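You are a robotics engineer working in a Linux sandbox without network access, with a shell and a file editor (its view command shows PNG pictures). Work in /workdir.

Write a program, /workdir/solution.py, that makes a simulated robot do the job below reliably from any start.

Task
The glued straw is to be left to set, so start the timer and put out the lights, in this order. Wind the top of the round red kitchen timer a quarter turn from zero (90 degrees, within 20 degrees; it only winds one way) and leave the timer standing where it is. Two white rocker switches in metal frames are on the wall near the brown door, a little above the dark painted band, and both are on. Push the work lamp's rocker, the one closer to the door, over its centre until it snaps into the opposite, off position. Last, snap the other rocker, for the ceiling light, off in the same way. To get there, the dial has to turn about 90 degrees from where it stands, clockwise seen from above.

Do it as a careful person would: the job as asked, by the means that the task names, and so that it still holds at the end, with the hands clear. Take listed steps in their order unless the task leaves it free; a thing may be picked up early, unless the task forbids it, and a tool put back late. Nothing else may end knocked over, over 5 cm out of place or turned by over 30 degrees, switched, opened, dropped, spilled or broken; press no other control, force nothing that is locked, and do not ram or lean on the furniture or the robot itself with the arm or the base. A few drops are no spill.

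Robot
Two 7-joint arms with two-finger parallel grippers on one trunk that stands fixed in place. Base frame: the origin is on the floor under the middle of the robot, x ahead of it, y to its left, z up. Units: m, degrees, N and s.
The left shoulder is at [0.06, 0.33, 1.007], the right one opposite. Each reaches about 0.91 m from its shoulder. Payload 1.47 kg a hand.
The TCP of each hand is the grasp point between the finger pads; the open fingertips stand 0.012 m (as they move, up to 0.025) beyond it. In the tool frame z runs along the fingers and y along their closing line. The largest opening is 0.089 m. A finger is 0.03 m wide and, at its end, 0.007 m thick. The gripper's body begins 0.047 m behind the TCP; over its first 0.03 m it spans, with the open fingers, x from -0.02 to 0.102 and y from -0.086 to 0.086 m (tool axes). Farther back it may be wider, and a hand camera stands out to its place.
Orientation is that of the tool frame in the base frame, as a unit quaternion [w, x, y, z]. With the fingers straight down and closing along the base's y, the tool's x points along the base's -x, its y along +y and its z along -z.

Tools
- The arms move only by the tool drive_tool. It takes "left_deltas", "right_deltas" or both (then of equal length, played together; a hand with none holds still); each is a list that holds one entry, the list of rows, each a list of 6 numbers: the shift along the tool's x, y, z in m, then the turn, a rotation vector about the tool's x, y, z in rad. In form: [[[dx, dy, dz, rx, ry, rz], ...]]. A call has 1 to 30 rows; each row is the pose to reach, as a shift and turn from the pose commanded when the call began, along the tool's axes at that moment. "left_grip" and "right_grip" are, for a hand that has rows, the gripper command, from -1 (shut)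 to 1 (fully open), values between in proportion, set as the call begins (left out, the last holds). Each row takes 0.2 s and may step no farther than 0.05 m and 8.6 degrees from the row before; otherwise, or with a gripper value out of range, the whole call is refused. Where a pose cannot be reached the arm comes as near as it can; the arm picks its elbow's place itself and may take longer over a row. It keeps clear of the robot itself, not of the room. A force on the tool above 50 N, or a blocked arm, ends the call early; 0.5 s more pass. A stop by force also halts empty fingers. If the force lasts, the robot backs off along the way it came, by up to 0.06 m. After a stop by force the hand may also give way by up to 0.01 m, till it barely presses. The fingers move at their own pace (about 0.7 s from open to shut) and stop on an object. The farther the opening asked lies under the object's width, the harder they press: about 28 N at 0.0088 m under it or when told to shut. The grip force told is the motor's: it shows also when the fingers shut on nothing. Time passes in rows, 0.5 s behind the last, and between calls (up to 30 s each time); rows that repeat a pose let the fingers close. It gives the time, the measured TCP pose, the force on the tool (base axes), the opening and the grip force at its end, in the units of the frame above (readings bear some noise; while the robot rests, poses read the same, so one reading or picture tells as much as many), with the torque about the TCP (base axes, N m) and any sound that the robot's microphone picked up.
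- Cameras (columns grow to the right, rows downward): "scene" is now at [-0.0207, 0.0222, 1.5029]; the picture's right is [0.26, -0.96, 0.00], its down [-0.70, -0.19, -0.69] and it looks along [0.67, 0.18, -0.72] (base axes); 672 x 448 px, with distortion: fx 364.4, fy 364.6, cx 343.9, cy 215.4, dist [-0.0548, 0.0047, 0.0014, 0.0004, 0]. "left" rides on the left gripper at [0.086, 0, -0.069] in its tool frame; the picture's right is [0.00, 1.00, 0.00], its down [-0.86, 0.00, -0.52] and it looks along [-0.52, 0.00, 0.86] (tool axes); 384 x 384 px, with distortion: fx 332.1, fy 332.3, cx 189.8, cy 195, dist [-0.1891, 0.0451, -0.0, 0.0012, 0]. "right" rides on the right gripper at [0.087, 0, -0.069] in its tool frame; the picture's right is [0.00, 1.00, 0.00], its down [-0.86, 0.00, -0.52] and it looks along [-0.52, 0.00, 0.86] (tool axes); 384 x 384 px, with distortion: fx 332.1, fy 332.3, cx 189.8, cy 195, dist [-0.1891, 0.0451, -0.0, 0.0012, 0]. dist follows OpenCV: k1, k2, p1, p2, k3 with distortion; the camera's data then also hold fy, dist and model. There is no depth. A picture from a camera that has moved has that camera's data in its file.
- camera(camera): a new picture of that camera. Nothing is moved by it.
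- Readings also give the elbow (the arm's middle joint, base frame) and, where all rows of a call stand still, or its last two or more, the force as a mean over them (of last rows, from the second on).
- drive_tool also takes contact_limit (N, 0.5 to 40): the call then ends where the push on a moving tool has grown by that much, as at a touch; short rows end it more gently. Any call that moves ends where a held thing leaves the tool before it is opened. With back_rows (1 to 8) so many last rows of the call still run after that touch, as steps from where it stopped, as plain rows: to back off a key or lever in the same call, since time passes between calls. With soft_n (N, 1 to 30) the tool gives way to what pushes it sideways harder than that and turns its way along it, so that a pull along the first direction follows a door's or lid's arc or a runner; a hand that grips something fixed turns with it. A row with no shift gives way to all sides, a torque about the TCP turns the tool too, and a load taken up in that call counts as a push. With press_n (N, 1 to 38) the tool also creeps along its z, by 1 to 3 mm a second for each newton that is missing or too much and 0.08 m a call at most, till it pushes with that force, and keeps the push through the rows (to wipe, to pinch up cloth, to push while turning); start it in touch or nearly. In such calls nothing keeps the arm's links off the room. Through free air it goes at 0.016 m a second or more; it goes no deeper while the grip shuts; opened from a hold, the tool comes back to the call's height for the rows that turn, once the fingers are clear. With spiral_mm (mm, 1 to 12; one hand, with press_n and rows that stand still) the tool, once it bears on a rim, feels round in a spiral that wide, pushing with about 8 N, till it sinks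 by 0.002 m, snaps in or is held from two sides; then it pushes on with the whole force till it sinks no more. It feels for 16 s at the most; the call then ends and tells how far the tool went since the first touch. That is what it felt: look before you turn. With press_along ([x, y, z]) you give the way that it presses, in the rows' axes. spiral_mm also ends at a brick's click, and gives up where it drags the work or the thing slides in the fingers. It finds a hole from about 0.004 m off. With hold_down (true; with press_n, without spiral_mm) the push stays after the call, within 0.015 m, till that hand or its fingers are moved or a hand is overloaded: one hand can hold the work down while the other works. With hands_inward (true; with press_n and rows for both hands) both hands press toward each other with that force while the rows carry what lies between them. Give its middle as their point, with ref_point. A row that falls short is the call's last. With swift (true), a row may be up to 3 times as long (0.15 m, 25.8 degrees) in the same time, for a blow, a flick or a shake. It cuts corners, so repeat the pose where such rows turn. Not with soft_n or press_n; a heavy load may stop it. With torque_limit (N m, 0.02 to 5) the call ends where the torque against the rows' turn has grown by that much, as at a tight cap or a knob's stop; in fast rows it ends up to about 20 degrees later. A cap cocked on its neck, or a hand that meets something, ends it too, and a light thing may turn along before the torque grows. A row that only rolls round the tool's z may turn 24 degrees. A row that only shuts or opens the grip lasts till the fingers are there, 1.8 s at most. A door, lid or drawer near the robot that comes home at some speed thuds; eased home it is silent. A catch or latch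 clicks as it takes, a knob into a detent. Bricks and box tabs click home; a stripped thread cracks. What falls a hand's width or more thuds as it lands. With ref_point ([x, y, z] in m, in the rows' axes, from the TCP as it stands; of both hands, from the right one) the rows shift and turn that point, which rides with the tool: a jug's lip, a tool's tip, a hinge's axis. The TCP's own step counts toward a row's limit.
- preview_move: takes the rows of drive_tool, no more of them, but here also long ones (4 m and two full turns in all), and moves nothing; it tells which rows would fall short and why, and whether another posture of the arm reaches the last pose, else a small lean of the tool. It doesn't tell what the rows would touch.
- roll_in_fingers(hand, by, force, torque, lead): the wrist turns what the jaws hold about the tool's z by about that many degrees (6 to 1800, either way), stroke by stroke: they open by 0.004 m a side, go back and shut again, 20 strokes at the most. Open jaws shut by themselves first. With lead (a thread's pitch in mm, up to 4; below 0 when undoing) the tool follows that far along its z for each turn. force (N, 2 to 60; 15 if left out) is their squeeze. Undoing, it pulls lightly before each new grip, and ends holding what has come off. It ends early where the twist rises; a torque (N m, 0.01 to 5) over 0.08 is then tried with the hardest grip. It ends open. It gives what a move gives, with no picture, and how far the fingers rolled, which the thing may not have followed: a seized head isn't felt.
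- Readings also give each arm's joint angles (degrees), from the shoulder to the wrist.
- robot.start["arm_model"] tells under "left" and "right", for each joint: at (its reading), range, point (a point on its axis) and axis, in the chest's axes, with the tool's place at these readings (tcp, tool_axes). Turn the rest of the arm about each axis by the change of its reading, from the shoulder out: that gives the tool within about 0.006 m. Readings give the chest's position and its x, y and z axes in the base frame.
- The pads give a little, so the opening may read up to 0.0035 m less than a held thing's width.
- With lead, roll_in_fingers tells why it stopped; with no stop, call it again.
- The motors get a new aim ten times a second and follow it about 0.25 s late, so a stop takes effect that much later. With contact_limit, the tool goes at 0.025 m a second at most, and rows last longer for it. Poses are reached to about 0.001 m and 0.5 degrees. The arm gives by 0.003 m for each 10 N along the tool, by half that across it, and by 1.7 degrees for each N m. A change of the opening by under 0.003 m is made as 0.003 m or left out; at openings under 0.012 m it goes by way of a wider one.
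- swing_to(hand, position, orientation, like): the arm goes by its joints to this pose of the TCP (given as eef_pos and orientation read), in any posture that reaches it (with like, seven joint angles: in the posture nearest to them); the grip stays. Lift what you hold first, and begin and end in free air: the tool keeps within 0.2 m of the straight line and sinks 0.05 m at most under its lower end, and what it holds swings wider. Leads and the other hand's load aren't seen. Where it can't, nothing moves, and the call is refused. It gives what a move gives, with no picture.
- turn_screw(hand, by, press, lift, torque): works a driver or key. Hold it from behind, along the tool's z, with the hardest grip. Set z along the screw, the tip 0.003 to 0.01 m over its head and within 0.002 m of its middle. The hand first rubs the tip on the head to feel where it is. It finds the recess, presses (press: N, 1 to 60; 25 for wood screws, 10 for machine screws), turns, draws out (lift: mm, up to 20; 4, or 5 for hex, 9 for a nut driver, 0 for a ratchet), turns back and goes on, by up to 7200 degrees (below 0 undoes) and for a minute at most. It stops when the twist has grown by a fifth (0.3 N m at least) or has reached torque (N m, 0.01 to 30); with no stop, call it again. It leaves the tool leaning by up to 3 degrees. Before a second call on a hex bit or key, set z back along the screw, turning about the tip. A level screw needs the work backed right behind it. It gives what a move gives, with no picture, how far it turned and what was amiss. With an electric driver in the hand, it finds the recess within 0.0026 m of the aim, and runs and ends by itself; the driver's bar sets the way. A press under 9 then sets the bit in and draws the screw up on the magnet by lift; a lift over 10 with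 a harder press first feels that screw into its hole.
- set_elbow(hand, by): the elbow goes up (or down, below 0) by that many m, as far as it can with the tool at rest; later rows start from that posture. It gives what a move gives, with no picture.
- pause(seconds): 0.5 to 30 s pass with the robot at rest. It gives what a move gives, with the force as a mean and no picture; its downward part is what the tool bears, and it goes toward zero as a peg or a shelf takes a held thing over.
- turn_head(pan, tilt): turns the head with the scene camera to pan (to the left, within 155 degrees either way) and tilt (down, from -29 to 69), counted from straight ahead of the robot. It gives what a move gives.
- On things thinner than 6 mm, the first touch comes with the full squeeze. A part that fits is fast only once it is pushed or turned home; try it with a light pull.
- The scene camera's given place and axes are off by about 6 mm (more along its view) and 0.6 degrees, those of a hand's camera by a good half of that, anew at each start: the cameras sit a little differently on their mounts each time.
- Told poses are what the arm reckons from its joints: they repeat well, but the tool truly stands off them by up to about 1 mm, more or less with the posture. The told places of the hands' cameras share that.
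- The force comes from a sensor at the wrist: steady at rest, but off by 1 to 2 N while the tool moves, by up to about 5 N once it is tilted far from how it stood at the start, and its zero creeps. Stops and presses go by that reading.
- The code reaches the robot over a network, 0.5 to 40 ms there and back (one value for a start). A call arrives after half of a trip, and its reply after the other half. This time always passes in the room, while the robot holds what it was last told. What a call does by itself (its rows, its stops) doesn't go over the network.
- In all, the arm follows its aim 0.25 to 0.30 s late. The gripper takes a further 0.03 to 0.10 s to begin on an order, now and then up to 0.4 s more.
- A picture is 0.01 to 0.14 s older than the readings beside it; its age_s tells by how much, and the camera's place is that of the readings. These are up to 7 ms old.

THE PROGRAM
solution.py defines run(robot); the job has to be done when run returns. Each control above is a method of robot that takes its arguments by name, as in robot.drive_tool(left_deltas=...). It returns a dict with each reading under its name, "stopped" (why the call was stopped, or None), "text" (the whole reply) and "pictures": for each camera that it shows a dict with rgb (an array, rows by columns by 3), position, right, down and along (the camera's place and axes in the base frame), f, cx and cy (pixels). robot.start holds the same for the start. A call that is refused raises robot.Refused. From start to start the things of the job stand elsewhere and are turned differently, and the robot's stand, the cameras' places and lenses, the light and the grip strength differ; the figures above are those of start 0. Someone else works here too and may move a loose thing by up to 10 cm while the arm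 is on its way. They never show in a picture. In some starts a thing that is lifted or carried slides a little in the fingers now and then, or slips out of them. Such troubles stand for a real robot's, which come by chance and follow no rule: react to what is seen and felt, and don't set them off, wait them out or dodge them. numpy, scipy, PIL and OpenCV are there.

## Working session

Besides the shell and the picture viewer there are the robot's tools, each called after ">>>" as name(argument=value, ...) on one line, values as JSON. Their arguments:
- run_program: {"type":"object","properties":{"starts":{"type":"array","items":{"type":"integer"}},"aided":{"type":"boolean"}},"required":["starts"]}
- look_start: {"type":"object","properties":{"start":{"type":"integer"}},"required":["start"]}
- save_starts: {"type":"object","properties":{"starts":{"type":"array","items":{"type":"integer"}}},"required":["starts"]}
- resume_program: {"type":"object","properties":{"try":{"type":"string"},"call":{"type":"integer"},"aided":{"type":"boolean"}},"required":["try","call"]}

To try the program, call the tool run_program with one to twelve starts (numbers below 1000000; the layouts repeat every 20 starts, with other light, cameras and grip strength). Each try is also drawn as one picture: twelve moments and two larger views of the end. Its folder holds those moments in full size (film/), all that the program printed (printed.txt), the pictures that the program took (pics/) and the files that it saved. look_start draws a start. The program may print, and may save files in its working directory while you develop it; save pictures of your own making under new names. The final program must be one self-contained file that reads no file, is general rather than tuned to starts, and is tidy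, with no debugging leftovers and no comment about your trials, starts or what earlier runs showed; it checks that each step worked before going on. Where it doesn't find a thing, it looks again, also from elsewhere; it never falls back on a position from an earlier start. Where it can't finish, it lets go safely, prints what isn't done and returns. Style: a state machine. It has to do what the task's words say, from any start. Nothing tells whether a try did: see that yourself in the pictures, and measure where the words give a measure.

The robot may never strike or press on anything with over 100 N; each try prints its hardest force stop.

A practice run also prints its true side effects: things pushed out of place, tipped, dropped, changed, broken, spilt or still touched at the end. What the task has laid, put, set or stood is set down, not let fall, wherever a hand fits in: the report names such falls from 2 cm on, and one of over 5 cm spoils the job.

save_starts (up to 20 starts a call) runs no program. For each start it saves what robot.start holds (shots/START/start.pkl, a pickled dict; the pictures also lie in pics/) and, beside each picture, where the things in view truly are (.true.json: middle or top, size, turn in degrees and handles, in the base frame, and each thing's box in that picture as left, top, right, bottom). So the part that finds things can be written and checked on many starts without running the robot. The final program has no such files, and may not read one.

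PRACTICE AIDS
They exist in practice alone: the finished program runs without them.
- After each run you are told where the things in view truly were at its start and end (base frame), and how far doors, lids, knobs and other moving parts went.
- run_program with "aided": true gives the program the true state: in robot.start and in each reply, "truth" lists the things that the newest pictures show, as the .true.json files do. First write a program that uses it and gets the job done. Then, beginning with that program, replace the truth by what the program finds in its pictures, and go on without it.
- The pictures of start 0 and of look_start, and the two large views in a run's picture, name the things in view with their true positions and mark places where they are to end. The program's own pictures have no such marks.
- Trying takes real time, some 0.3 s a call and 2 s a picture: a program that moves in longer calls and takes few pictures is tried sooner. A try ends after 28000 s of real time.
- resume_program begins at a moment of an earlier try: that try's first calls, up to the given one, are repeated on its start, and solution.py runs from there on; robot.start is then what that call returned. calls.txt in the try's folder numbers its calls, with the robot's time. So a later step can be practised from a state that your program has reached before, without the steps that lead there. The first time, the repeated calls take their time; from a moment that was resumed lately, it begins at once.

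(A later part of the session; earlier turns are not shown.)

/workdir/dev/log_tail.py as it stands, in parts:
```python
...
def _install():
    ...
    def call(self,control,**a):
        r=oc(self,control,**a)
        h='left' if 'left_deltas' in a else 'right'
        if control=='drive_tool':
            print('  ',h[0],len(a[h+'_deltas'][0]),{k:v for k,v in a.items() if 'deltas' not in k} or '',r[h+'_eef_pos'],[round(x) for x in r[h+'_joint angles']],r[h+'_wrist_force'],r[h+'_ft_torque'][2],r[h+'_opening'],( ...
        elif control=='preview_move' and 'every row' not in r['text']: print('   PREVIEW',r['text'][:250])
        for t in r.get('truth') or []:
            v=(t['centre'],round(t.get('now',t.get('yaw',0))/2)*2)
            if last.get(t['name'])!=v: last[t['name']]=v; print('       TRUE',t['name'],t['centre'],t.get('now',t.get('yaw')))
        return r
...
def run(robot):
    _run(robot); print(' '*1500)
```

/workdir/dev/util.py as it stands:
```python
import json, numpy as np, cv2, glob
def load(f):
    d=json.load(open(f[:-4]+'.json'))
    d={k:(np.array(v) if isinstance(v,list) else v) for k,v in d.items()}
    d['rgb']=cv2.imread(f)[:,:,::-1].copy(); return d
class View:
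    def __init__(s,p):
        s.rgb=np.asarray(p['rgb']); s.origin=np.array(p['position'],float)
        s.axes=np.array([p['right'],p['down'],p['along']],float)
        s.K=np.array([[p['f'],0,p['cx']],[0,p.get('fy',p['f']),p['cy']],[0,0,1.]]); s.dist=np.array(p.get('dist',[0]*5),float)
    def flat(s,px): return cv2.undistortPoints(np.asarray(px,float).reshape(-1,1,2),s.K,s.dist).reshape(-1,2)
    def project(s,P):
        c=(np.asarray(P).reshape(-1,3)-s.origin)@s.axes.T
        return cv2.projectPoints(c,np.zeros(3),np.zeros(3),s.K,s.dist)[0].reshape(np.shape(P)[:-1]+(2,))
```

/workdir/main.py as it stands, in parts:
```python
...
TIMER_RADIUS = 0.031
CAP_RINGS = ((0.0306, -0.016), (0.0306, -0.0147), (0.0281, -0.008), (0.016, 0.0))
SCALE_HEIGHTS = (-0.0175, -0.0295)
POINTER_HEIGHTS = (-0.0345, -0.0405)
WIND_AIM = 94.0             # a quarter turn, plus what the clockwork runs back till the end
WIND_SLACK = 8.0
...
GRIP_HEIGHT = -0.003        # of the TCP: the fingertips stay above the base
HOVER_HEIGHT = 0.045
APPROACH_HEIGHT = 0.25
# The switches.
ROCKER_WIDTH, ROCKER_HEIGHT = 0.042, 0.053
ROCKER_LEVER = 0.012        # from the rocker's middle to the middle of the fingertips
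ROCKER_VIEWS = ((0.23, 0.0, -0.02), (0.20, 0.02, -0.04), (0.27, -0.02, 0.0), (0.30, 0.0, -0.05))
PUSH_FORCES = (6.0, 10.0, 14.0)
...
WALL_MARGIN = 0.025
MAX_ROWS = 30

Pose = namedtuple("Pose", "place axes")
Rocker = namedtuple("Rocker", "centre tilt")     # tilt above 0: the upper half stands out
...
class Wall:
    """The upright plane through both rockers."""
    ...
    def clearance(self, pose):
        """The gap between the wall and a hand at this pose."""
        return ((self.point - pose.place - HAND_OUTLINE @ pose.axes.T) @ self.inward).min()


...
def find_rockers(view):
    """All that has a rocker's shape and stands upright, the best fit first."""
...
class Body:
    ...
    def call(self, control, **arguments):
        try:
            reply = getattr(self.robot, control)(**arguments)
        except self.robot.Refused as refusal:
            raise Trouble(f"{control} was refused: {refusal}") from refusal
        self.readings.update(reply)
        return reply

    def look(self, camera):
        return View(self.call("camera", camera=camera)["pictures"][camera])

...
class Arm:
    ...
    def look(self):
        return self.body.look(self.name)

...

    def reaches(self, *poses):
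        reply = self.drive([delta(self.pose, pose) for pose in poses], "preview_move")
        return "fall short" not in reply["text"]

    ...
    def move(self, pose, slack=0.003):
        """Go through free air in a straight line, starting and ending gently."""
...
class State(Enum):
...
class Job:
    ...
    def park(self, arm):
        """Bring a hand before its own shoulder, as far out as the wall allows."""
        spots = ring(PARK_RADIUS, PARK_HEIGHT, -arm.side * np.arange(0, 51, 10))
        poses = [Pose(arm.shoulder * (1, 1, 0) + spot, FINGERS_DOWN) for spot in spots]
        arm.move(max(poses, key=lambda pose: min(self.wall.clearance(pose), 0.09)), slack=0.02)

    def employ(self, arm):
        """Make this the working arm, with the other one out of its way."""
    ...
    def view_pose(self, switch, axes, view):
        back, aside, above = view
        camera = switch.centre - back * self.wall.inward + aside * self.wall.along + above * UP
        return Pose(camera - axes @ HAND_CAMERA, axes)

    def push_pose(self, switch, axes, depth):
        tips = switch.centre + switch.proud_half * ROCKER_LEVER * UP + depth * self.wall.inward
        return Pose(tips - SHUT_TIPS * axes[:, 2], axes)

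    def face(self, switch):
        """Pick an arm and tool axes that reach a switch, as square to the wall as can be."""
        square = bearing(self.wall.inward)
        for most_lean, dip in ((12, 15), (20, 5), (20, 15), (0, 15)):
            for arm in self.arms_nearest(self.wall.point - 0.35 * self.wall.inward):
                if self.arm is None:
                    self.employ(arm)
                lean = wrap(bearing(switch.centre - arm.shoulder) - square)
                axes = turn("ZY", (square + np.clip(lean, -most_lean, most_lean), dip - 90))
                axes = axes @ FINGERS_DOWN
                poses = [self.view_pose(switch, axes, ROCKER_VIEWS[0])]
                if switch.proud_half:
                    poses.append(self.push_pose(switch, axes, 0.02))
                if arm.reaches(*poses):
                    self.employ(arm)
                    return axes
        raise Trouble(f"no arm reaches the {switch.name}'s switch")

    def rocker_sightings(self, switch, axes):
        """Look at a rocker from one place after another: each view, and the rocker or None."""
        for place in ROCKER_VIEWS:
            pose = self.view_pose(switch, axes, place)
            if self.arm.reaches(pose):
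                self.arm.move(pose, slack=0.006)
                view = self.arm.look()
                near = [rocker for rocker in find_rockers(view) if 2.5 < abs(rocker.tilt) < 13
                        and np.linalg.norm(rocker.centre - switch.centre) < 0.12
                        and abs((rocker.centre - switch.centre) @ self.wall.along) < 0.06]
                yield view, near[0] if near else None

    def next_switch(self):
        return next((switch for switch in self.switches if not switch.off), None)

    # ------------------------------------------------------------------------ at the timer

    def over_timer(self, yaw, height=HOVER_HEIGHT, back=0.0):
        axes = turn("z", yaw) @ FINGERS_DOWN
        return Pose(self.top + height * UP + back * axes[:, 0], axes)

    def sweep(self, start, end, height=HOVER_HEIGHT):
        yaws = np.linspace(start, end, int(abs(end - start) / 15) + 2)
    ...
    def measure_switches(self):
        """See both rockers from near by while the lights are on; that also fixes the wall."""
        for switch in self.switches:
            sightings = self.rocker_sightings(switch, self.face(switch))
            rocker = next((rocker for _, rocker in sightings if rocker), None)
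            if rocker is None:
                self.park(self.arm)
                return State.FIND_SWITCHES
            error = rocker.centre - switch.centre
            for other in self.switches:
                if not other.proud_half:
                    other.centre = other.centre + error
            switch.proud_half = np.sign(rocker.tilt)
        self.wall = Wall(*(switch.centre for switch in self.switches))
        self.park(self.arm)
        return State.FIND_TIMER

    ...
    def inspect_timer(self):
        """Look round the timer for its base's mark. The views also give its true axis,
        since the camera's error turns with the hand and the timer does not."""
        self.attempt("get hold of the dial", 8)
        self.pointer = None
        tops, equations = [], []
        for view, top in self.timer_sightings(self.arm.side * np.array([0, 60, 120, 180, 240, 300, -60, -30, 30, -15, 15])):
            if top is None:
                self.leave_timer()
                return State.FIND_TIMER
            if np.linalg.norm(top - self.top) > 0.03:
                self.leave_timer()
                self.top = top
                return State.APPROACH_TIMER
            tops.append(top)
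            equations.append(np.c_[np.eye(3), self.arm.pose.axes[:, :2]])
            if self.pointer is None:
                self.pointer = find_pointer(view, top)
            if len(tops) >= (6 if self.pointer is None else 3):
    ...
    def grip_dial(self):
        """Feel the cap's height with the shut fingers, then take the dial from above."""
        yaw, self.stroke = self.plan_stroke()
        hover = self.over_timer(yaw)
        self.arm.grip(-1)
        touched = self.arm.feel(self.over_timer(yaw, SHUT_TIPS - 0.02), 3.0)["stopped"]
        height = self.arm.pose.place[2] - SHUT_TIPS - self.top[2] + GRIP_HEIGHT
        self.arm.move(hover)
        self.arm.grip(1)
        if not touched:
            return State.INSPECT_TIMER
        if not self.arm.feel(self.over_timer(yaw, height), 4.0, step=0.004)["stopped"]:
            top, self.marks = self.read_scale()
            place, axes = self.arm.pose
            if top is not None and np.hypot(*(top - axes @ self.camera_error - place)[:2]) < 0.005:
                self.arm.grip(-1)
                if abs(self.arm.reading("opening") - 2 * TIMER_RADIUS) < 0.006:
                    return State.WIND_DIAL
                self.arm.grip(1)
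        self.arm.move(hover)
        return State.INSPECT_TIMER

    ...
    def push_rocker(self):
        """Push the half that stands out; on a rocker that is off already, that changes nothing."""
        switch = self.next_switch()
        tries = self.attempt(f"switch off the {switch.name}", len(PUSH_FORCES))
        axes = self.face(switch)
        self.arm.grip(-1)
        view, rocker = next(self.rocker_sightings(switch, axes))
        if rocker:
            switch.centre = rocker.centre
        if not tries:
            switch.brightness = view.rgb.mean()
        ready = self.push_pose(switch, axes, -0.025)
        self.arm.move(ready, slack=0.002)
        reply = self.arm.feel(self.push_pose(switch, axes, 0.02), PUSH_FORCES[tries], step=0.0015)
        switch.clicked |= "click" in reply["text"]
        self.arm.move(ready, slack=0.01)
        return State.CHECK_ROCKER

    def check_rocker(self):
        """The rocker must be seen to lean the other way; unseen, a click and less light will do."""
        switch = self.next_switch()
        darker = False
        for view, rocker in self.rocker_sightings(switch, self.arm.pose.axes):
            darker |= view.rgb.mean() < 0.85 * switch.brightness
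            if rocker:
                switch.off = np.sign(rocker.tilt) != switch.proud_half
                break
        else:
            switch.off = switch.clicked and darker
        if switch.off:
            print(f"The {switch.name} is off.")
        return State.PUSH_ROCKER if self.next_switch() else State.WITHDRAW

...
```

```bash
cd /workdir; cat > dev/p1.py <<'EOF'
s=open('main.py').read()
def rep(a,b):
    global s
    assert s.count(a)==1,(s.count(a),a)
    s=s.replace(a,b)
rep("((0.0306, -0.016), (0.0306, -0.0147), (0.0281, -0.008), (0.016, 0.0))","((0.0306, -0.013), (0.0306, -0.0117), (0.0281, -0.005), (0.016, 0.0))")
rep("(-0.0175, -0.0295)","(-0.0145, -0.0265)")
rep("(-0.0345, -0.0405)","(-0.0315, -0.0375)")
rep("HOVER_HEIGHT = 0.045","HOVER_HEIGHT = 0.055")
rep("WIND_AIM = 94.0 ","WIND_AIM = 95.0 ")
rep("0.042, 0.053","0.044, 0.056")
rep("((0.23, 0.0, -0.02), (0.20, 0.02, -0.04), (0.27, -0.02, 0.0), (0.30, 0.0, -0.05))","((0.23, 0.0, -0.02), (0.21, 0.015, -0.03), (0.26, -0.015, -0.01), (0.29, 0.0, -0.03))")
rep("MAX_ROWS = 30\n","DEPTH_DOUBT = 0.03          # how far off a hand camera's distances may be\nMAX_ROWS = 30\n")
rep("""min(self.wall.clearance(pose), 0.09)), slack=0.02)
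""","""min(self.wall.clearance(pose), 0.09)), slack=0.02)
        arm.raise_elbow()
""")
rep("""    def reaches(self""","""    def raise_elbow(self):
        try:
            self.body.call("set_elbow", hand=self.name, by=0.3)
        except Trouble as t:
            print(t)

    def reaches(self""")
rep("self.push_pose(switch, axes, 0.02))\n","self.push_pose(switch, axes, DEPTH_DOUBT))\n")
a=s.index("    def rocker_sightings"); b=s.index("    def next_switch")
s=s[:a]+'''    def rocker_sightings(self, switch, axes):
        """Look at a rocker from one place after another, keeping track of where it is.
        Yields each view and the half that stands out, or 0 where the view does not show that."""
        for place in ROCKER_VIEWS:
            pose = self.view_pose(switch, axes, place)
            if not self.arm.reaches(pose):
                continue
            self.arm.move(pose, slack=0.006)
            view = self.arm.look()
            half = 0
            for rocker in find_rockers(view):
                error = rocker.centre - switch.centre
                aside = abs(error @ self.wall.along)
                if np.linalg.norm(error) < 0.12 and aside < 0.06:
                    switch.centre = rocker.centre
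                    # From off to a side, the rocker's flanks falsify its tilt.
                    if np.hypot(aside, error[2]) < 0.02 and 2.5 < abs(rocker.tilt) < 13:
                        half = np.sign(rocker.tilt)
                    break
            yield view, half

'''+s[b:]
a=s.index("        for switch in self.switches:\n            sightings"); b=s.index("        self.wall = Wall(*(switch.centre")
s=s[:a]+'''        error = np.zeros(3)
        for switch in self.switches:
            rough = switch.centre
            switch.centre = rough + error
            sightings = self.rocker_sightings(switch, self.face(switch))
            switch.proud_half = next((half for _, half in sightings if half), 0)
            if not switch.proud_half:
                self.park(self.arm)
                return State.FIND_SWITCHES
            error = switch.centre - rough
'''+s[b:]
rep("""        view, rocker = next(self.rocker_sightings(switch, axes))
        if rocker:
            switch.centre = rocker.centre
""","""        view, _ = next(self.rocker_sightings(switch, axes))
""")
rep("axes, -0.025)","axes, -DEPTH_DOUBT)")
rep("axes, 0.02), PUSH_FORCES[tries], step=0.0015)","axes, DEPTH_DOUBT), PUSH_FORCES[tries])")
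a=s.index('        """The rocker must be seen'); b=s.index("        if switch.off:\n")
s=s[:a]+'''        """Two of three signs must agree: it clicked, it is darker, the other half stands out."""
        switch = self.next_switch()
        for view, half in self.rocker_sightings(switch, self.arm.pose.axes):
            signs = (switch.clicked, view.rgb.mean() < 0.85 * switch.brightness,
                     half == -switch.proud_half)
            switch.off = sum(signs) >= 2
            if half or switch.off:
                break
'''+s[b:]
rep("SHUT_TIPS - 0.02), 3.0)","SHUT_TIPS - DEPTH_DOUBT), 3.0)")
rep("np.linalg.norm(top - self.top) > 0.03","np.linalg.norm(top - self.top) > 0.04")
rep("[0, 60, 120, 180, 240, 300, -60, -30, 30, -15, 15]","[0, 60, 120, 180, 240, 300, 145, -60, -30, 30, -15, 15]")
open('main.py','w').write(s)
t=open('dev/log_tail.py').read()
t=t.replace("        elif control=='preview_move'","        elif control=='set_elbow': print('   elbow',[round(x) for x in r[a['hand']+'_joint angles']],r[a['hand']+'_eef_pos'],r['stopped'],r['t'])\n        elif control=='preview_move'").replace("r[h+'_opening'],","r[h+'_opening'],r[h+'_finger_force'],").replace("print(' '*1500)","print('_'*1200)")
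open('dev/log_tail.py','w').write(t)
EOF
python3 dev/p1.py && cat main.py dev/log_tail.py > solution.py; python3 dev/cal2.py | awk 'NR>8{printf "%s/%s ", $2,$3}'
cat > dev/show.sh <<'EOF'
sed -e 's/Rocker(centre=array//g; s/np.float64//g; s/the force on the tool changed by as mu.\?//; s/^_*$//' $1/printed.txt | cut -c1-${2:-190}
EOF
```

```text
0.05/8.8 0.12/7.3 0.1/7.5 0.07/6.1 0.11/-6.7 0.06/8.2 1.64/15.0 0.11/4.3 0.13/5.8 0.13/7.0 0.15/-6.2 0.12/6.9 0.16/-6.2 0.36/3.7 0.2/5.7 0.2/5.0 0.24/-6.4 0.1/6.3 0.3/-6.5 0.22/5.1 0.21/6.1 0.14/4.1 0.08/-6.8 0.17/6.6 0.17/-7.2 0.22/2.9 0.24/5.5 0.16/7.3 0.14/5.3 0.18/-6.7 0.14/6.8 0.13/-6.8 0.26/3.9 0.37/6.1 0.22/6.9 0.22/6.4 0.2/-6.9 0.19/7.1 0.23/-6.4 0.09/4.5 0.1/5.9 0.13/5.2 0.12/-7.0 0.2/5.6 0.19/-7.3 
```

>>> run_program(starts=[21,22,23,24,27,31,33,35,36,37], aided=true)

```text
start 21: the program ran to its end; ended at 123 s after 87 calls; force stops 0; side effects: none; picture: runs/005_start21/film.png
truly, at the start (base frame, m): dial middle [0.44, -0.037, 0.511], turned to 0.0 degrees (shut 0.0, open 355.0); work lamp switch rocker middle [0.636, -0.05, 1.143], turned to 7.0 degrees (shut -7.0, open 7.0); ceiling light switch rocker middle [0.636, 0.1, 1.143], turned to 7.0 degrees (shut -7.0, open 7.0)
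truly, at the end (base frame, m): dial middle [0.441, -0.034, 0.511], turned to 88.9 degrees (shut 0.0, open 355.0); work lamp switch rocker middle [0.636, -0.05, 1.143], turned to -7.0 degrees (shut -7.0, open 7.0); ceiling light switch rocker middle [0.636, 0.1, 1.143], turned to -7.0 degrees (shut -7.0, open 7.0)
truly, parts that move: dial turns from 0 (shut) to 355 (open) degrees: 0 at the start, 0 to 94.3 on the way, 88.9 at the end; work lamp switch rocker turns from -7 (shut) to 7 (open) degrees: 7 at the start, -7 to 7 on the way, -7 at the end; ceiling light switch rocker turns from -7 (shut) to 7 (open) degrees: 7 at the start, -7 to 7 on the way, -7 at the end
 find_rockers [Rocker(centre=array([0.6374, 0.1005, 1.1467]), tilt=np.float64(5.839721907754108)), Rocker(centre=array([ 0.6365, -0.048 ,  1.1468]), tilt=np.float64(-7.331695831389313))]
   l 6  [0.5852, 0.1056, 1.1652] [-52, -31, 58, 134, -42, -23, -117] [-0.3, -0.9, 1.8] 0.17 0.0 22.3   111.5
   l 29 {'contact_limit': 6.0} [0.61, 0.1051, 1.1653] [-60, -28, 66, 130, -41, -23, -118] [-1.5, -0.8, 2.2] 0.18 0.0 22.7 stopped in row 15 (left hand): the force on the tool changed by as muc ['heard: click'] 115.0
       TRUE ceiling light switch rocker [0.636, 0.1, 1.143] -7.0
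   l 3  [0.5859, 0.1054, 1.1643] [-52, -31, 59, 134, -42, -23, -116] [-0.2, -0.9, 1.7] 0.17 0.0 22.1   116.1
== CHECK_ROCKER 116.1
   l 6  [0.4938, 0.0835, 1.1929] [-14, -38, 32, 142, -50, -7, -111] [0.0, -0.7, 1.8] 0.13 0.0 23.3   117.9
     find_rockers [Rocker(centre=array([0.6369, 0.1007, 1.1472]), tilt=np.float64(-7.169237002767212)), Rocker(centre=array([ 0.6384, -0.0495,  1.1469]), tilt=np.float64(-4.593710247510536))]
The ceiling light is off.
== WITHDRAW 117.9
   l 17  [0.3402, 0.3298, 0.9294] [30, -42, -28, 155, -20, 64, -162] [0.2, 0.0, 0.3] 0.0 0.0 22.7   121.9
       TRUE dial [0.441, -0.034, 0.511] 89.0
   elbow [24, -40, -22, 155, -16, 63, -166] [0.3404, 0.3297, 0.9294] None 122.8
The job is done.
________________________________________________________________________________________________________________________________________________________________________________________________________________________________________________________________________________________________________________________________________________________________________________________________________________________________________________________________________________________________________________________________________________________________________________________________________________________________________________________________________________________________________________________________________________________________________________________________________________________________________________________________________________________________________________________________________________________________________________________________________________________________________________________________________________________________________________________________________________________________________________________________________________________________________________

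start 22: the program ran to its end; ended at 127 s after 90 calls; force stops 0; side effects: none; picture: runs/005_start22/film.png
truly, at the start (base frame, m): dial middle [0.49, -0.143, 0.511], turned to 0.0 degrees (shut 0.0, open 355.0); work lamp switch rocker middle [0.686, -0.05, 1.143], turned to 7.0 degrees (shut -7.0, open 7.0); ceiling light switch rocker middle [0.685, 0.1, 1.143], turned to 7.0 degrees (shut -7.0, open 7.0)
truly, at the end (base frame, m): dial middle [0.492, -0.143, 0.511], turned to 87.4 degrees (shut 0.0, open 355.0); work lamp switch rocker middle [0.686, -0.05, 1.143], turned to -7.0 degrees (shut -7.0, open 7.0); ceiling light switch rocker middle [0.685, 0.1, 1.143], turned to -7.0 degrees (shut -7.0, open 7.0)
truly, parts that move: dial turns from 0 (shut) to 355 (open) degrees: 0 at the start, 0 to 92.9 on the way, 87.4 at the end; work lamp switch rocker turns from -7 (shut) to 7 (open) degrees: 7 at the start, -7 to 7 on the way, -7 at the end; ceiling light switch rocker turns from -7 (shut) to 7 (open) degrees: 7 at the start, -7 to 7 on the way, -7 at the end
6] [0.5, 0.0, -0.2] -0.06 0.0 22.0   112.1
     find_rockers [Rocker(centre=array([0.681 , 0.1022, 1.1395]), tilt=np.float64(5.666580546317703)), Rocker(centre=array([ 0.6811, -0.0457,  1.14  ]), tilt=np.float64(-7.20779806426721))]
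   l 6  [0.6283, 0.1076, 1.1575] [-76, -38, 72, 123, -56, -31, -95] [0.1, -0.2, 0.1] -0.03 0.0 23.3   113.9
   l 30 {'contact_limit': 6.0} [0.659, 0.1066, 1.1581] [-85, -36, 80, 117, -55, -30, -96] [-1.0, -0.6, 0.6] -0.1 0.0 23.4 stopped in row 18 (left hand): the force on the tool changed by as muc ['heard: click'] 118.0
       TRUE ceiling light switch rocker [0.685, 0.1, 1.143] -7.0
   l 4  [0.6289, 0.1081, 1.1579] [-76, -38, 72, 123, -56, -32, -96] [0.5, 0.1, -0.2] -0.08 0.0 22.5   119.4
== CHECK_ROCKER 119.4
   l 6  [0.5378, 0.0827, 1.184] [-43, -39, 48, 130, -75, -20, -81] [0.5, 0.2, -0.2] -0.09 0.0 23.0   121.1
     find_rockers [Rocker(centre=array([0.6813, 0.1016, 1.1399]), tilt=np.float64(-7.705372835845774)), Rocker(centre=array([ 0.6826, -0.0473,  1.1399]), tilt=np.float64(-5.609003766794955))]
The ceiling light is off.
== WITHDRAW 121.1
   l 17  [0.3395, 0.3307, 0.9319] [-91, -31, 70, 131, -148, -64, -40] [0.2, 0.0, 0.2] -0.02 0.0 23.1   125.1
   elbow [-50, -7, 47, 128, -174, -57, -7] [0.3401, 0.331, 0.9322] None 126.6
The job is done.
________________________________________________________________________________________________________________________________________________________________________________________________________________________________________________________________________________________________________________________________________________________________________________________________________________________________________________________________________________________________________________________________________________________________________________________________________________________________________________________________________________________________________________________________________________________________________________________________________________________________________________________________________________________________________________________________________________________________________________________________________________________________________________________________________________________________________________________________________________________________________________________________________________________________________________

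start 23: the program ran to its end; ended at 125 s after 85 calls; force stops 0; side effects: none; picture: runs/005_start23/film.png
truly, at the start (base frame, m): dial middle [0.44, -0.122, 0.511], turned to 0.0 degrees (shut 0.0, open 355.0); work lamp switch rocker middle [0.636, -0.15, 1.143], turned to 7.0 degrees (shut -7.0, open 7.0); ceiling light switch rocker middle [0.636, 0.0, 1.143], turned to 7.0 degrees (shut -7.0, open 7.0)
truly, at the end (base frame, m): dial middle [0.44, -0.122, 0.511], turned to 89.6 degrees (shut 0.0, open 355.0); work lamp switch rocker middle [0.636, -0.15, 1.143], turned to -7.0 degrees (shut -7.0, open 7.0); ceiling light switch rocker middle [0.636, 0.0, 1.143], turned to -7.0 degrees (shut -7.0, open 7.0)
truly, parts that move: dial turns from 0 (shut) to 355 (open) degrees: 0 at the start, 0 to 95.3 on the way, 89.6 at the end; work lamp switch rocker turns from -7 (shut) to 7 (open) degrees: 7 at the start, -7 to 7 on the way, -7 at the end; ceiling light switch rocker turns from -7 (shut) to 7 (open) degrees: 7 at the start, -7 to 7 on the way, -7 at the end
-33, -10, -133] [0.0, 0.1, -0.4] -0.01 0.0 20.6   108.8
   r 7  [0.4834, 0.0158, 1.1878] [-26, -41, 56, 134, -28, 0, -118] [0.1, 0.2, -0.6] -0.02 0.0 20.6   110.7
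     find_rockers [Rocker(centre=array([ 0.6268, -0.002 ,  1.1426]), tilt=np.float64(7.193456023596385))]
   r 6  [0.5744, -0.007, 1.1612] [-53, -36, 72, 128, -31, -12, -116] [-0.3, 0.0, -0.4] 0.0 0.0 20.1   112.5
       TRUE dial [0.44, -0.122, 0.511] 90.9
   r 29 {'contact_limit': 6.0} [0.6093, -0.0071, 1.1606] [-64, -34, 80, 122, -32, -13, -116] [-1.1, 0.1, -0.6] -0.05 0.0 20.2 stopped in row 20 (right hand): the force on the tool changed by as mu ['heard: click'] 117.0
       TRUE ceiling light switch rocker [0.636, 0.0, 1.143] -7.0
   r 4  [0.5746, -0.007, 1.1607] [-54, -36, 72, 128, -32, -13, -115] [-0.1, 0.3, -0.5] -0.03 0.0 19.6   118.4
== CHECK_ROCKER 118.4
   r 6  [0.4837, 0.0166, 1.1881] [-26, -41, 55, 134, -32, 0, -114] [0.0, 0.3, -0.6] -0.03 0.0 20.0   120.1
     find_rockers [Rocker(centre=array([ 0.6277, -0.0019,  1.1432]), tilt=np.float64(-6.619891615392418))]
The ceiling light is off.
== WITHDRAW 120.1
   r 18  [0.3395, -0.3303, 0.9308] [20, -39, -18, 155, -13, 63, -168] [-0.1, 0.4, 0.1] 0.0 0.0 19.7   124.3
   elbow [8, -37, -8, 155, -5, 62, -175] [0.3393, -0.3303, 0.9306] None 125.4
The job is done.
________________________________________________________________________________________________________________________________________________________________________________________________________________________________________________________________________________________________________________________________________________________________________________________________________________________________________________________________________________________________________________________________________________________________________________________________________________________________________________________________________________________________________________________________________________________________________________________________________________________________________________________________________________________________________________________________________________________________________________________________________________________________________________________________________________________________________________________________________________________________________________________________________________________________________________

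start 24: the program ran to its end; ended at 125 s after 86 calls; force stops 0; side effects: none; picture: runs/005_start24/film.png
truly, at the start (base frame, m): dial middle [0.44, 0.111, 0.511], turned to 0.0 degrees (shut 0.0, open 355.0); work lamp switch rocker middle [0.636, -0.1, 1.143], turned to 7.0 degrees (shut -7.0, open 7.0); ceiling light switch rocker middle [0.636, 0.05, 1.143], turned to 7.0 degrees (shut -7.0, open 7.0)
truly, at the end (base frame, m): dial middle [0.441, 0.11, 0.511], turned to 88.9 degrees (shut 0.0, open 355.0); work lamp switch rocker middle [0.636, -0.1, 1.143], turned to -7.0 degrees (shut -7.0, open 7.0); ceiling light switch rocker middle [0.636, 0.05, 1.143], turned to -7.0 degrees (shut -7.0, open 7.0)
truly, parts that move: dial turns from 0 (shut) to 355 (open) degrees: 0 at the start, 0 to 95.3 on the way, 88.9 at the end; work lamp switch rocker turns from -7 (shut) to 7 (open) degrees: 7 at the start, -7 to 7 on the way, -7 at the end; ceiling light switch rocker turns from -7 (shut) to 7 (open) degrees: 7 at the start, -7 to 7 on the way, -7 at the end
, -40, 36, 145, -34, -7, -124] [-0.8, -2.1, 0.9] 0.25 0.0 22.2   108.3
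   r 8  [0.4895, 0.0677, 1.189] [-34, -41, 67, 126, -28, 4, -114] [-1.0, -2.1, 0.9] 0.24 0.0 21.8   110.5
     find_rockers [Rocker(centre=array([0.6337, 0.0486, 1.1454]), tilt=np.float64(5.960845880542272))]
   r 6  [0.5818, 0.0433, 1.1639] [-59, -37, 80, 119, -31, -7, -112] [-0.7, -1.9, 0.9] 0.22 0.0 22.9   112.3
   r 29 {'contact_limit': 6.0} [0.6094, 0.0437, 1.1634] [-68, -36, 87, 114, -32, -8, -112] [-1.9, -2.3, 1.1] 0.25 0.0 22.7 stopped in row 17 (right hand): the force on the tool changed by as mu ['heard: click'] 116.2
       TRUE ceiling light switch rocker [0.636, 0.05, 1.143] -7.0
   r 3  [0.5817, 0.044, 1.1629] [-59, -38, 81, 119, -32, -6, -111] [-0.5, -1.7, 0.7] 0.2 0.0 22.5   117.3
== CHECK_ROCKER 117.3
   r 6  [0.4904, 0.067, 1.1919] [-34, -40, 66, 125, -31, 6, -111] [-0.9, -2.2, 0.9] 0.26 0.0 22.7   119.1
     find_rockers [Rocker(centre=array([0.6343, 0.0485, 1.1458]), tilt=np.float64(-6.038111494322549))]
The ceiling light is off.
== WITHDRAW 119.1
   r 19  [0.3401, -0.3294, 0.9299] [20, -39, -18, 155, -13, 63, -169] [-0.1, -0.1, -0.4] 0.0 0.0 22.5   123.5
       TRUE dial [0.441, 0.11, 0.511] 89.0
   elbow [9, -37, -8, 155, -6, 62, -175] [0.34, -0.3296, 0.9296] None 124.6
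The job is done.
________________________________________________________________________________________________________________________________________________________________________________________________________________________________________________________________________________________________________________________________________________________________________________________________________________________________________________________________________________________________________________________________________________________________________________________________________________________________________________________________________________________________________________________________________________________________________________________________________________________________________________________________________________________________________________________________________________________________________________________________________________________________________________________________________________________________________________________________________________________________________________________________________________________________________________

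start 27: the program ran to its end; ended at 122 s after 85 calls; force stops 0; side effects: none; picture: runs/005_start27/film.png
truly, at the start (base frame, m): dial middle [0.44, -0.2, 0.511], turned to 0.0 degrees (shut 0.0, open 355.0); work lamp switch rocker middle [0.636, -0.1, 1.143], turned to 7.0 degrees (shut -7.0, open 7.0); ceiling light switch rocker middle [0.635, 0.05, 1.143], turned to 7.0 degrees (shut -7.0, open 7.0)
truly, at the end (base frame, m): dial middle [0.44, -0.201, 0.511], turned to 89.7 degrees (shut 0.0, open 355.0); work lamp switch rocker middle [0.636, -0.1, 1.143], turned to -7.0 degrees (shut -7.0, open 7.0); ceiling light switch rocker middle [0.635, 0.05, 1.143], turned to -7.0 degrees (shut -7.0, open 7.0)
truly, parts that move: dial turns from 0 (shut) to 355 (open) degrees: 0 at the start, 0 to 95 on the way, 89.7 at the end; work lamp switch rocker turns from -7 (shut) to 7 (open) degrees: 7 at the start, -7 to 7 on the way, -7 at the end; ceiling light switch rocker turns from -7 (shut) to 7 (open) degrees: 7 at the start, -7 to 7 on the way, -7 at the end
5, -40, 36, 145, -34, -8, -124] [0.7, 0.7, -0.2] -0.07 0.0 19.5   106.3
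   r 7  [0.4911, 0.0669, 1.1894] [-34, -41, 66, 126, -29, 4, -113] [0.6, 0.7, 0.0] -0.09 0.0 19.2   108.3
     find_rockers [Rocker(centre=array([0.6352, 0.0478, 1.1454]), tilt=np.float64(5.60284980786764))]
   r 6  [0.5823, 0.0427, 1.1641] [-59, -37, 80, 119, -32, -7, -112] [0.6, 0.7, 0.0] -0.08 0.0 18.8   110.1
       TRUE dial [0.44, -0.201, 0.511] 90.9
   r 30 {'contact_limit': 6.0} [0.6098, 0.0428, 1.1635] [-68, -36, 87, 114, -32, -7, -112] [-0.5, 0.4, 0.4] -0.11 0.0 19.2 stopped in row 17 (right hand): the force on the tool changed by as mu ['heard: click'] 113.9
       TRUE ceiling light switch rocker [0.635, 0.05, 1.143] -7.0
   r 3  [0.5831, 0.042, 1.1636] [-60, -37, 80, 119, -33, -8, -111] [0.7, 0.9, -0.2] -0.1 0.0 19.1   115.0
== CHECK_ROCKER 115.0
   r 6  [0.4918, 0.067, 1.1901] [-34, -39, 66, 125, -32, 4, -110] [0.8, 0.7, -0.2] -0.08 0.0 19.1   116.8
     find_rockers [Rocker(centre=array([0.6352, 0.0477, 1.1457]), tilt=np.float64(-7.157180130921212))]
The ceiling light is off.
== WITHDRAW 116.8
   r 19  [0.3386, -0.3298, 0.9314] [21, -39, -19, 155, -13, 63, -168] [0.4, 0.2, -0.1] 0.0 0.0 19.2   121.2
   elbow [8, -38, -7, 156, -5, 62, -175] [0.3385, -0.3297, 0.9312] None 122.2
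The job is done.
________________________________________________________________________________________________________________________________________________________________________________________________________________________________________________________________________________________________________________________________________________________________________________________________________________________________________________________________________________________________________________________________________________________________________________________________________________________________________________________________________________________________________________________________________________________________________________________________________________________________________________________________________________________________________________________________________________________________________________________________________________________________________________________________________________________________________________________________________________________________________________________________________________________________________________

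start 31: the program ran to its end; ended at 126 s after 88 calls; force stops 0; side effects: none; picture: runs/005_start31/film.png
truly, at the start (base frame, m): dial middle [0.423, -0.02, 0.511], turned to 0.0 degrees (shut 0.0, open 355.0); work lamp switch rocker middle [0.586, -0.1, 1.143], turned to 7.0 degrees (shut -7.0, open 7.0); ceiling light switch rocker middle [0.586, 0.05, 1.143], turned to 7.0 degrees (shut -7.0, open 7.0)
truly, at the end (base frame, m): dial middle [0.424, -0.018, 0.511], turned to 88.4 degrees (shut 0.0, open 355.0); work lamp switch rocker middle [0.586, -0.1, 1.143], turned to -7.0 degrees (shut -7.0, open 7.0); ceiling light switch rocker middle [0.586, 0.05, 1.143], turned to -7.0 degrees (shut -7.0, open 7.0)
truly, parts that move: dial turns from 0 (shut) to 355 (open) degrees: 0 at the start, 0 to 93.7 on the way, 88.4 at the end; work lamp switch rocker turns from -7 (shut) to 7 (open) degrees: 7 at the start, -7 to 7 on the way, -7 at the end; ceiling light switch rocker turns from -7 (shut) to 7 (open) degrees: 7 at the start, -7 to 7 on the way, -7 at the end
 -29, -2, -127] [-1.7, -0.2, -0.1] -0.1 0.0 19.7   109.5
   r 8  [0.4368, 0.0679, 1.1855] [-22, -46, 61, 132, -23, 8, -116] [-1.7, -0.2, -0.2] -0.11 0.0 20.5   111.7
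     find_rockers [Rocker(centre=array([0.5813, 0.0495, 1.1417]), tilt=np.float64(5.238411805218941))]
   r 6  [0.5289, 0.0441, 1.1607] [-45, -41, 71, 128, -27, -5, -113] [-1.6, 0.0, 0.1] -0.13 0.0 20.1   113.5
   r 29 {'contact_limit': 6.0} [0.5593, 0.0447, 1.1604] [-53, -39, 77, 123, -28, -7, -113] [-2.7, -0.3, 0.4] -0.14 0.0 20.2 stopped in row 18 (right hand): the force on the tool changed by as mu ['heard: click'] 117.6
       TRUE ceiling light switch rocker [0.586, 0.05, 1.143] -7.0
   r 4  [0.5289, 0.0442, 1.1597] [-45, -41, 71, 128, -28, -5, -112] [-1.6, -0.3, 0.1] -0.09 0.0 20.1   118.9
== CHECK_ROCKER 118.9
   r 6  [0.4381, 0.0679, 1.1863] [-22, -45, 60, 131, -27, 8, -112] [-1.5, -0.2, 0.1] -0.11 0.0 20.0   120.7
       TRUE dial [0.424, -0.018, 0.511] 88.9
     find_rockers [Rocker(centre=array([0.582 , 0.0493, 1.1416]), tilt=np.float64(-6.616538057663278))]
The ceiling light is off.
== WITHDRAW 120.7
   r 19  [0.3424, -0.3312, 0.9314] [22, -39, -20, 155, -14, 63, -168] [-0.1, 0.1, 0.0] 0.01 0.0 20.4   125.1
   elbow [12, -37, -12, 155, -8, 62, -174] [0.3423, -0.3312, 0.9313] None 126.1
The job is done.
________________________________________________________________________________________________________________________________________________________________________________________________________________________________________________________________________________________________________________________________________________________________________________________________________________________________________________________________________________________________________________________________________________________________________________________________________________________________________________________________________________________________________________________________________________________________________________________________________________________________________________________________________________________________________________________________________________________________________________________________________________________________________________________________________________________________________________________________________________________________________________________________________________________________________________

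start 33: the program ran to its end; ended at 130 s after 105 calls; force stops 0; side effects: none; picture: runs/005_start33/film.png
truly, at the start (base frame, m): dial middle [0.441, 0.097, 0.511], turned to 0.0 degrees (shut 0.0, open 355.0); work lamp switch rocker middle [0.661, -0.237, 1.143], turned to 7.0 degrees (shut -7.0, open 7.0); ceiling light switch rocker middle [0.768, -0.131, 1.143], turned to 7.0 degrees (shut -7.0, open 7.0)
truly, at the end (base frame, m): dial middle [0.441, 0.097, 0.511], turned to 87.7 degrees (shut 0.0, open 355.0); work lamp switch rocker middle [0.661, -0.237, 1.143], turned to -7.0 degrees (shut -7.0, open 7.0); ceiling light switch rocker middle [0.768, -0.131, 1.143], turned to 7.0 degrees (shut -7.0, open 7.0)
truly, parts that move: dial turns from 0 (shut) to 355 (open) degrees: 0 at the start, 0 to 94.3 on the way, 87.7 at the end; work lamp switch rocker turns from -7 (shut) to 7 (open) degrees: 7 at the start, -7 to 7 on the way, -7 at the end; ceiling light switch rocker turns from -7 (shut) to 7 (open) degrees: 7 at the start, 7 to 7 on the way, 7 at the end
tre=array([ 0.7685, -0.1308,  1.1408]), tilt=np.float64(8.096428989147283))]
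== PUSH_ROCKER 120.5
   l 2 {'left_grip': -1} [0.6802, -0.0169, 1.1868] [69, 38, -78, 86, -70, -42, -80] [-0.1, -0.9, 0.2] 0.13 0.0 20.9   121.5
     find_rockers [Rocker(centre=array([ 0.7688, -0.1314,  1.1412]), tilt=np.float64(8.200926007149436))]
   l 6  [0.7278, -0.0981, 1.1593] [53, 52, -66, 52, -83, -35, -52] [-0.1, -1.2, 0.3] 0.16 0.0 20.5   123.3
   l 29 {'contact_limit': 14.0} [0.7371, -0.1063, 1.1578] [45, 58, -70, 34, -88, -37, -35] [0.1, -1.1, 0.2] 0.13 0.0 19.9  ['left hand out of reach, approached as far as the arm can: row 8 (row 8: the arm is stretched; short by 0.004 m and 0.0 degrees)'] 125.5
   l 3  [0.728, -0.0973, 1.1598] [53, 52, -67, 54, -81, -35, -54] [-0.2, -1.1, 0.3] 0.16 0.0 20.3   126.6
== CHECK_ROCKER 126.6
   l 6  [0.6798, -0.018, 1.1874] [69, 37, -76, 87, -70, -41, -82] [-0.1, -1.5, 0.1] 0.19 0.0 20.3   128.4
     find_rockers [Rocker(centre=array([ 0.7687, -0.1311,  1.141 ]), tilt=np.float64(7.341912309512086))]
== PUSH_ROCKER 128.4
Trouble in PUSH_ROCKER: could not switch off the ceiling light in 3 tries.
== GIVE_UP 128.4
   l 4  [0.6314, 0.0136, 1.2028] [86, 28, -88, 102, -71, -40, -90] [0.2, -0.9, -0.1] 0.11 0.0 20.3   129.8
Not done: switching off the ceiling light.
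________________________________________________________________________________________________________________________________________________________________________________________________________________________________________________________________________________________________________________________________________________________________________________________________________________________________________________________________________________________________________________________________________________________________________________________________________________________________________________________________________________________________________________________________________________________________________________________________________________________________________________________________________________________________________________________________________________________________________________________________________________________________________________________________________________________________________________________________________________________________________________________________________________________________________________

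start 35: the program ran to its end; ended at 118 s after 84 calls; force stops 0; side effects: none; picture: runs/005_start35/film.png
truly, at the start (base frame, m): dial middle [0.441, 0.097, 0.511], turned to 0.0 degrees (shut 0.0, open 355.0); work lamp switch rocker middle [0.591, -0.167, 1.143], turned to 7.0 degrees (shut -7.0, open 7.0); ceiling light switch rocker middle [0.697, -0.061, 1.143], turned to 7.0 degrees (shut -7.0, open 7.0)
truly, at the end (base frame, m): dial middle [0.442, 0.096, 0.511], turned to 89.0 degrees (shut 0.0, open 355.0); work lamp switch rocker middle [0.591, -0.167, 1.143], turned to -7.0 degrees (shut -7.0, open 7.0); ceiling light switch rocker middle [0.697, -0.061, 1.143], turned to -7.0 degrees (shut -7.0, open 7.0)
truly, parts that move: dial turns from 0 (shut) to 355 (open) degrees: 0 at the start, 0 to 94.4 on the way, 89 at the end; work lamp switch rocker turns from -7 (shut) to 7 (open) degrees: 7 at the start, -7 to 7 on the way, -7 at the end; ceiling light switch rocker turns from -7 (shut) to 7 (open) degrees: 7 at the start, -7 to 7 on the way, -7 at the end
 127, -55, -25, -122] [0.4, -0.4, 0.0] -0.01 0.0 21.4   101.8
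   l 8  [0.6065, 0.0498, 1.1856] [-30, -3, 44, 121, -56, -24, -130] [-0.2, 0.1, 0.2] 0.0 0.0 21.7   104.0
     find_rockers [Rocker(centre=array([ 0.695 , -0.0646,  1.1418]), tilt=np.float64(5.8780994366941535))]
   l 6  [0.6537, -0.0307, 1.1599] [22, 12, 8, 113, -7, -20, -176] [-0.2, -0.6, 0.0] 0.08 0.0 22.4   105.9
   l 30 {'contact_limit': 6.0} [0.6723, -0.0482, 1.1598] [36, 17, -10, 106, -22, -19, -159] [-0.7, 0.9, 0.1] -0.04 0.0 21.9 stopped in row 15 (left hand): the force on the tool changed by as muc ['heard: click'] 109.5
       TRUE ceiling light switch rocker [0.697, -0.061, 1.143] -7.0
   l 3  [0.6545, -0.0309, 1.1605] [36, 12, -10, 112, -23, -20, -158] [0.0, -0.2, -0.1] 0.01 0.0 21.8   110.7
== CHECK_ROCKER 110.7
   l 6  [0.6067, 0.0494, 1.1866] [22, -2, -7, 122, -53, -22, -134] [0.1, -0.3, 0.0] 0.02 0.0 22.0   112.5
     find_rockers [Rocker(centre=array([ 0.6952, -0.0655,  1.142 ]), tilt=np.float64(-6.042875270822247))]
The ceiling light is off.
== WITHDRAW 112.5
   l 18  [0.3406, 0.3298, 0.9299] [-42, -6, 40, 128, -175, -56, -6] [0.2, -0.2, 0.0] 0.0 0.0 21.9   116.8
   elbow [-42, -6, 40, 128, -175, -56, -6] [0.3408, 0.3298, 0.93] None 117.7
       TRUE dial [0.442, 0.096, 0.511] 89.0
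The job is done.
________________________________________________________________________________________________________________________________________________________________________________________________________________________________________________________________________________________________________________________________________________________________________________________________________________________________________________________________________________________________________________________________________________________________________________________________________________________________________________________________________________________________________________________________________________________________________________________________________________________________________________________________________________________________________________________________________________________________________________________________________________________________________________________________________________________________________________________________________________________________________________________________________________________________________________

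start 36: the program ran to its end; ended at 122 s after 85 calls; force stops 0; side effects: none; picture: runs/005_start36/film.png
truly, at the start (base frame, m): dial middle [0.44, -0.189, 0.511], turned to 0.0 degrees (shut 0.0, open 355.0); work lamp switch rocker middle [0.636, -0.15, 1.143], turned to 7.0 degrees (shut -7.0, open 7.0); ceiling light switch rocker middle [0.636, 0.0, 1.143], turned to 7.0 degrees (shut -7.0, open 7.0)
truly, at the end (base frame, m): dial middle [0.44, -0.188, 0.511], turned to 89.5 degrees (shut 0.0, open 355.0); work lamp switch rocker middle [0.636, -0.15, 1.143], turned to -7.0 degrees (shut -7.0, open 7.0); ceiling light switch rocker middle [0.636, 0.0, 1.143], turned to -7.0 degrees (shut -7.0, open 7.0)
truly, parts that move: dial turns from 0 (shut) to 355 (open) degrees: 0 at the start, 0 to 94.9 on the way, 89.5 at the end; work lamp switch rocker turns from -7 (shut) to 7 (open) degrees: 7 at the start, -7 to 7 on the way, -7 at the end; ceiling light switch rocker turns from -7 (shut) to 7 (open) degrees: 7 at the start, -7 to 7 on the way, -7 at the end
, 150, -28, -10, -137] [-0.3, 0.1, -0.2] -0.03 0.0 23.0   106.3
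   r 8  [0.4934, 0.0186, 1.1872] [-29, -41, 59, 134, -23, -2, -121] [-0.1, 0.0, 0.0] 0.0 0.0 22.4   108.5
       TRUE dial [0.44, -0.188, 0.511] 90.8
     find_rockers [Rocker(centre=array([0.6365, 0.0006, 1.1421]), tilt=np.float64(6.220179098643707))]
   r 6  [0.5838, -0.0043, 1.1605] [-56, -36, 75, 126, -27, -13, -120] [-0.1, 0.0, 0.2] 0.0 0.0 22.6   110.3
   r 30 {'contact_limit': 6.0} [0.6096, -0.0041, 1.1605] [-65, -34, 81, 122, -28, -13, -120] [-1.5, -0.1, -0.1] -0.03 0.0 22.6 stopped in row 16 (right hand): the force on the tool changed by as mu ['heard: click'] 114.0
       TRUE ceiling light switch rocker [0.636, 0.0, 1.143] -7.0
   r 3  [0.5843, -0.0049, 1.1605] [-57, -36, 75, 126, -27, -13, -119] [0.1, 0.4, -0.3] -0.05 0.0 22.2   115.1
== CHECK_ROCKER 115.1
   r 6  [0.4932, 0.0181, 1.1875] [-28, -40, 58, 133, -28, -1, -118] [0.0, 0.3, -0.2] -0.05 0.0 22.9   116.9
     find_rockers [Rocker(centre=array([0.6371, 0.0003, 1.1427]), tilt=np.float64(-6.5003171790153065))]
The ceiling light is off.
== WITHDRAW 116.9
   r 18  [0.3407, -0.33, 0.93] [21, -39, -19, 155, -13, 63, -168] [0.6, -0.1, 0.3] -0.01 0.0 22.8   121.1
   elbow [9, -37, -8, 155, -6, 62, -175] [0.3405, -0.33, 0.9298] None 122.1
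The job is done.
________________________________________________________________________________________________________________________________________________________________________________________________________________________________________________________________________________________________________________________________________________________________________________________________________________________________________________________________________________________________________________________________________________________________________________________________________________________________________________________________________________________________________________________________________________________________________________________________________________________________________________________________________________________________________________________________________________________________________________________________________________________________________________________________________________________________________________________________________________________________________________________________________________________________________________

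start 37: the program ran to its end; ended at 123 s after 84 calls; force stops 0; side effects: none; picture: runs/005_start37/film.png
truly, at the start (base frame, m): dial middle [0.44, 0.116, 0.511], turned to 0.0 degrees (shut 0.0, open 355.0); work lamp switch rocker middle [0.636, -0.05, 1.143], turned to 7.0 degrees (shut -7.0, open 7.0); ceiling light switch rocker middle [0.636, 0.1, 1.143], turned to 7.0 degrees (shut -7.0, open 7.0)
truly, at the end (base frame, m): dial middle [0.441, 0.116, 0.511], turned to 88.5 degrees (shut 0.0, open 355.0); work lamp switch rocker middle [0.636, -0.05, 1.143], turned to -7.0 degrees (shut -7.0, open 7.0); ceiling light switch rocker middle [0.636, 0.1, 1.143], turned to -7.0 degrees (shut -7.0, open 7.0)
truly, parts that move: dial turns from 0 (shut) to 355 (open) degrees: 0 at the start, 0 to 94.2 on the way, 88.5 at the end; work lamp switch rocker turns from -7 (shut) to 7 (open) degrees: 7 at the start, -7 to 7 on the way, -7 at the end; ceiling light switch rocker turns from -7 (shut) to 7 (open) degrees: 7 at the start, -7 to 7 on the way, -7 at the end
find_rockers [Rocker(centre=array([0.6367, 0.1005, 1.1417]), tilt=np.float64(7.014630855328341)), Rocker(centre=array([ 0.6359, -0.0486,  1.1422]), tilt=np.float64(-7.29552362169263))]
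   l 6  [0.5839, 0.1062, 1.1609] [-55, -34, 60, 134, -47, -25, -110] [-0.5, -0.3, 0.2] 0.05 0.0 22.9   111.1
   l 30 {'contact_limit': 6.0} [0.6091, 0.1059, 1.1606] [-63, -32, 67, 130, -45, -25, -112] [-2.1, -0.1, 0.6] 0.04 0.0 22.5 stopped in row 16 (left hand): the force on the tool changed by as muc ['heard: click'] 114.8
       TRUE ceiling light switch rocker [0.636, 0.1, 1.143] -7.0
   l 3  [0.5849, 0.1047, 1.1595] [-55, -34, 60, 134, -47, -24, -110] [-0.6, -0.3, 0.1] 0.06 0.0 23.1   116.0
== CHECK_ROCKER 116.0
   l 6  [0.4936, 0.0834, 1.1865] [-16, -38, 33, 142, -58, -7, -103] [-0.7, -0.2, 0.2] 0.05 0.0 23.0   117.7
       TRUE dial [0.441, 0.116, 0.511] 89.0
     find_rockers [Rocker(centre=array([0.6367, 0.1003, 1.142 ]), tilt=np.float64(-6.648825946163183)), Rocker(centre=array([ 0.6371, -0.0502,  1.1418]), tilt=np.float64(-4.772508780809063))]
The ceiling light is off.
== WITHDRAW 117.7
   l 17  [0.3397, 0.33, 0.9299] [33, -43, -30, 155, -22, 65, -161] [-0.3, 0.0, 0.0] 0.01 0.0 22.9   121.8
   elbow [15, -38, -14, 156, -10, 62, -172] [0.3397, 0.3298, 0.9297] None 122.9
The job is done.
________________________________________________________________________________________________________________________________________________________________________________________________________________________________________________________________________________________________________________________________________________________________________________________________________________________________________________________________________________________________________________________________________________________________________________________________________________________________________________________________________________________________________________________________________________________________________________________________________________________________________________________________________________________________________________________________________________________________________________________________________________________________________________________________________________________________________________________________________________________________________________________________________________________________________________
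```

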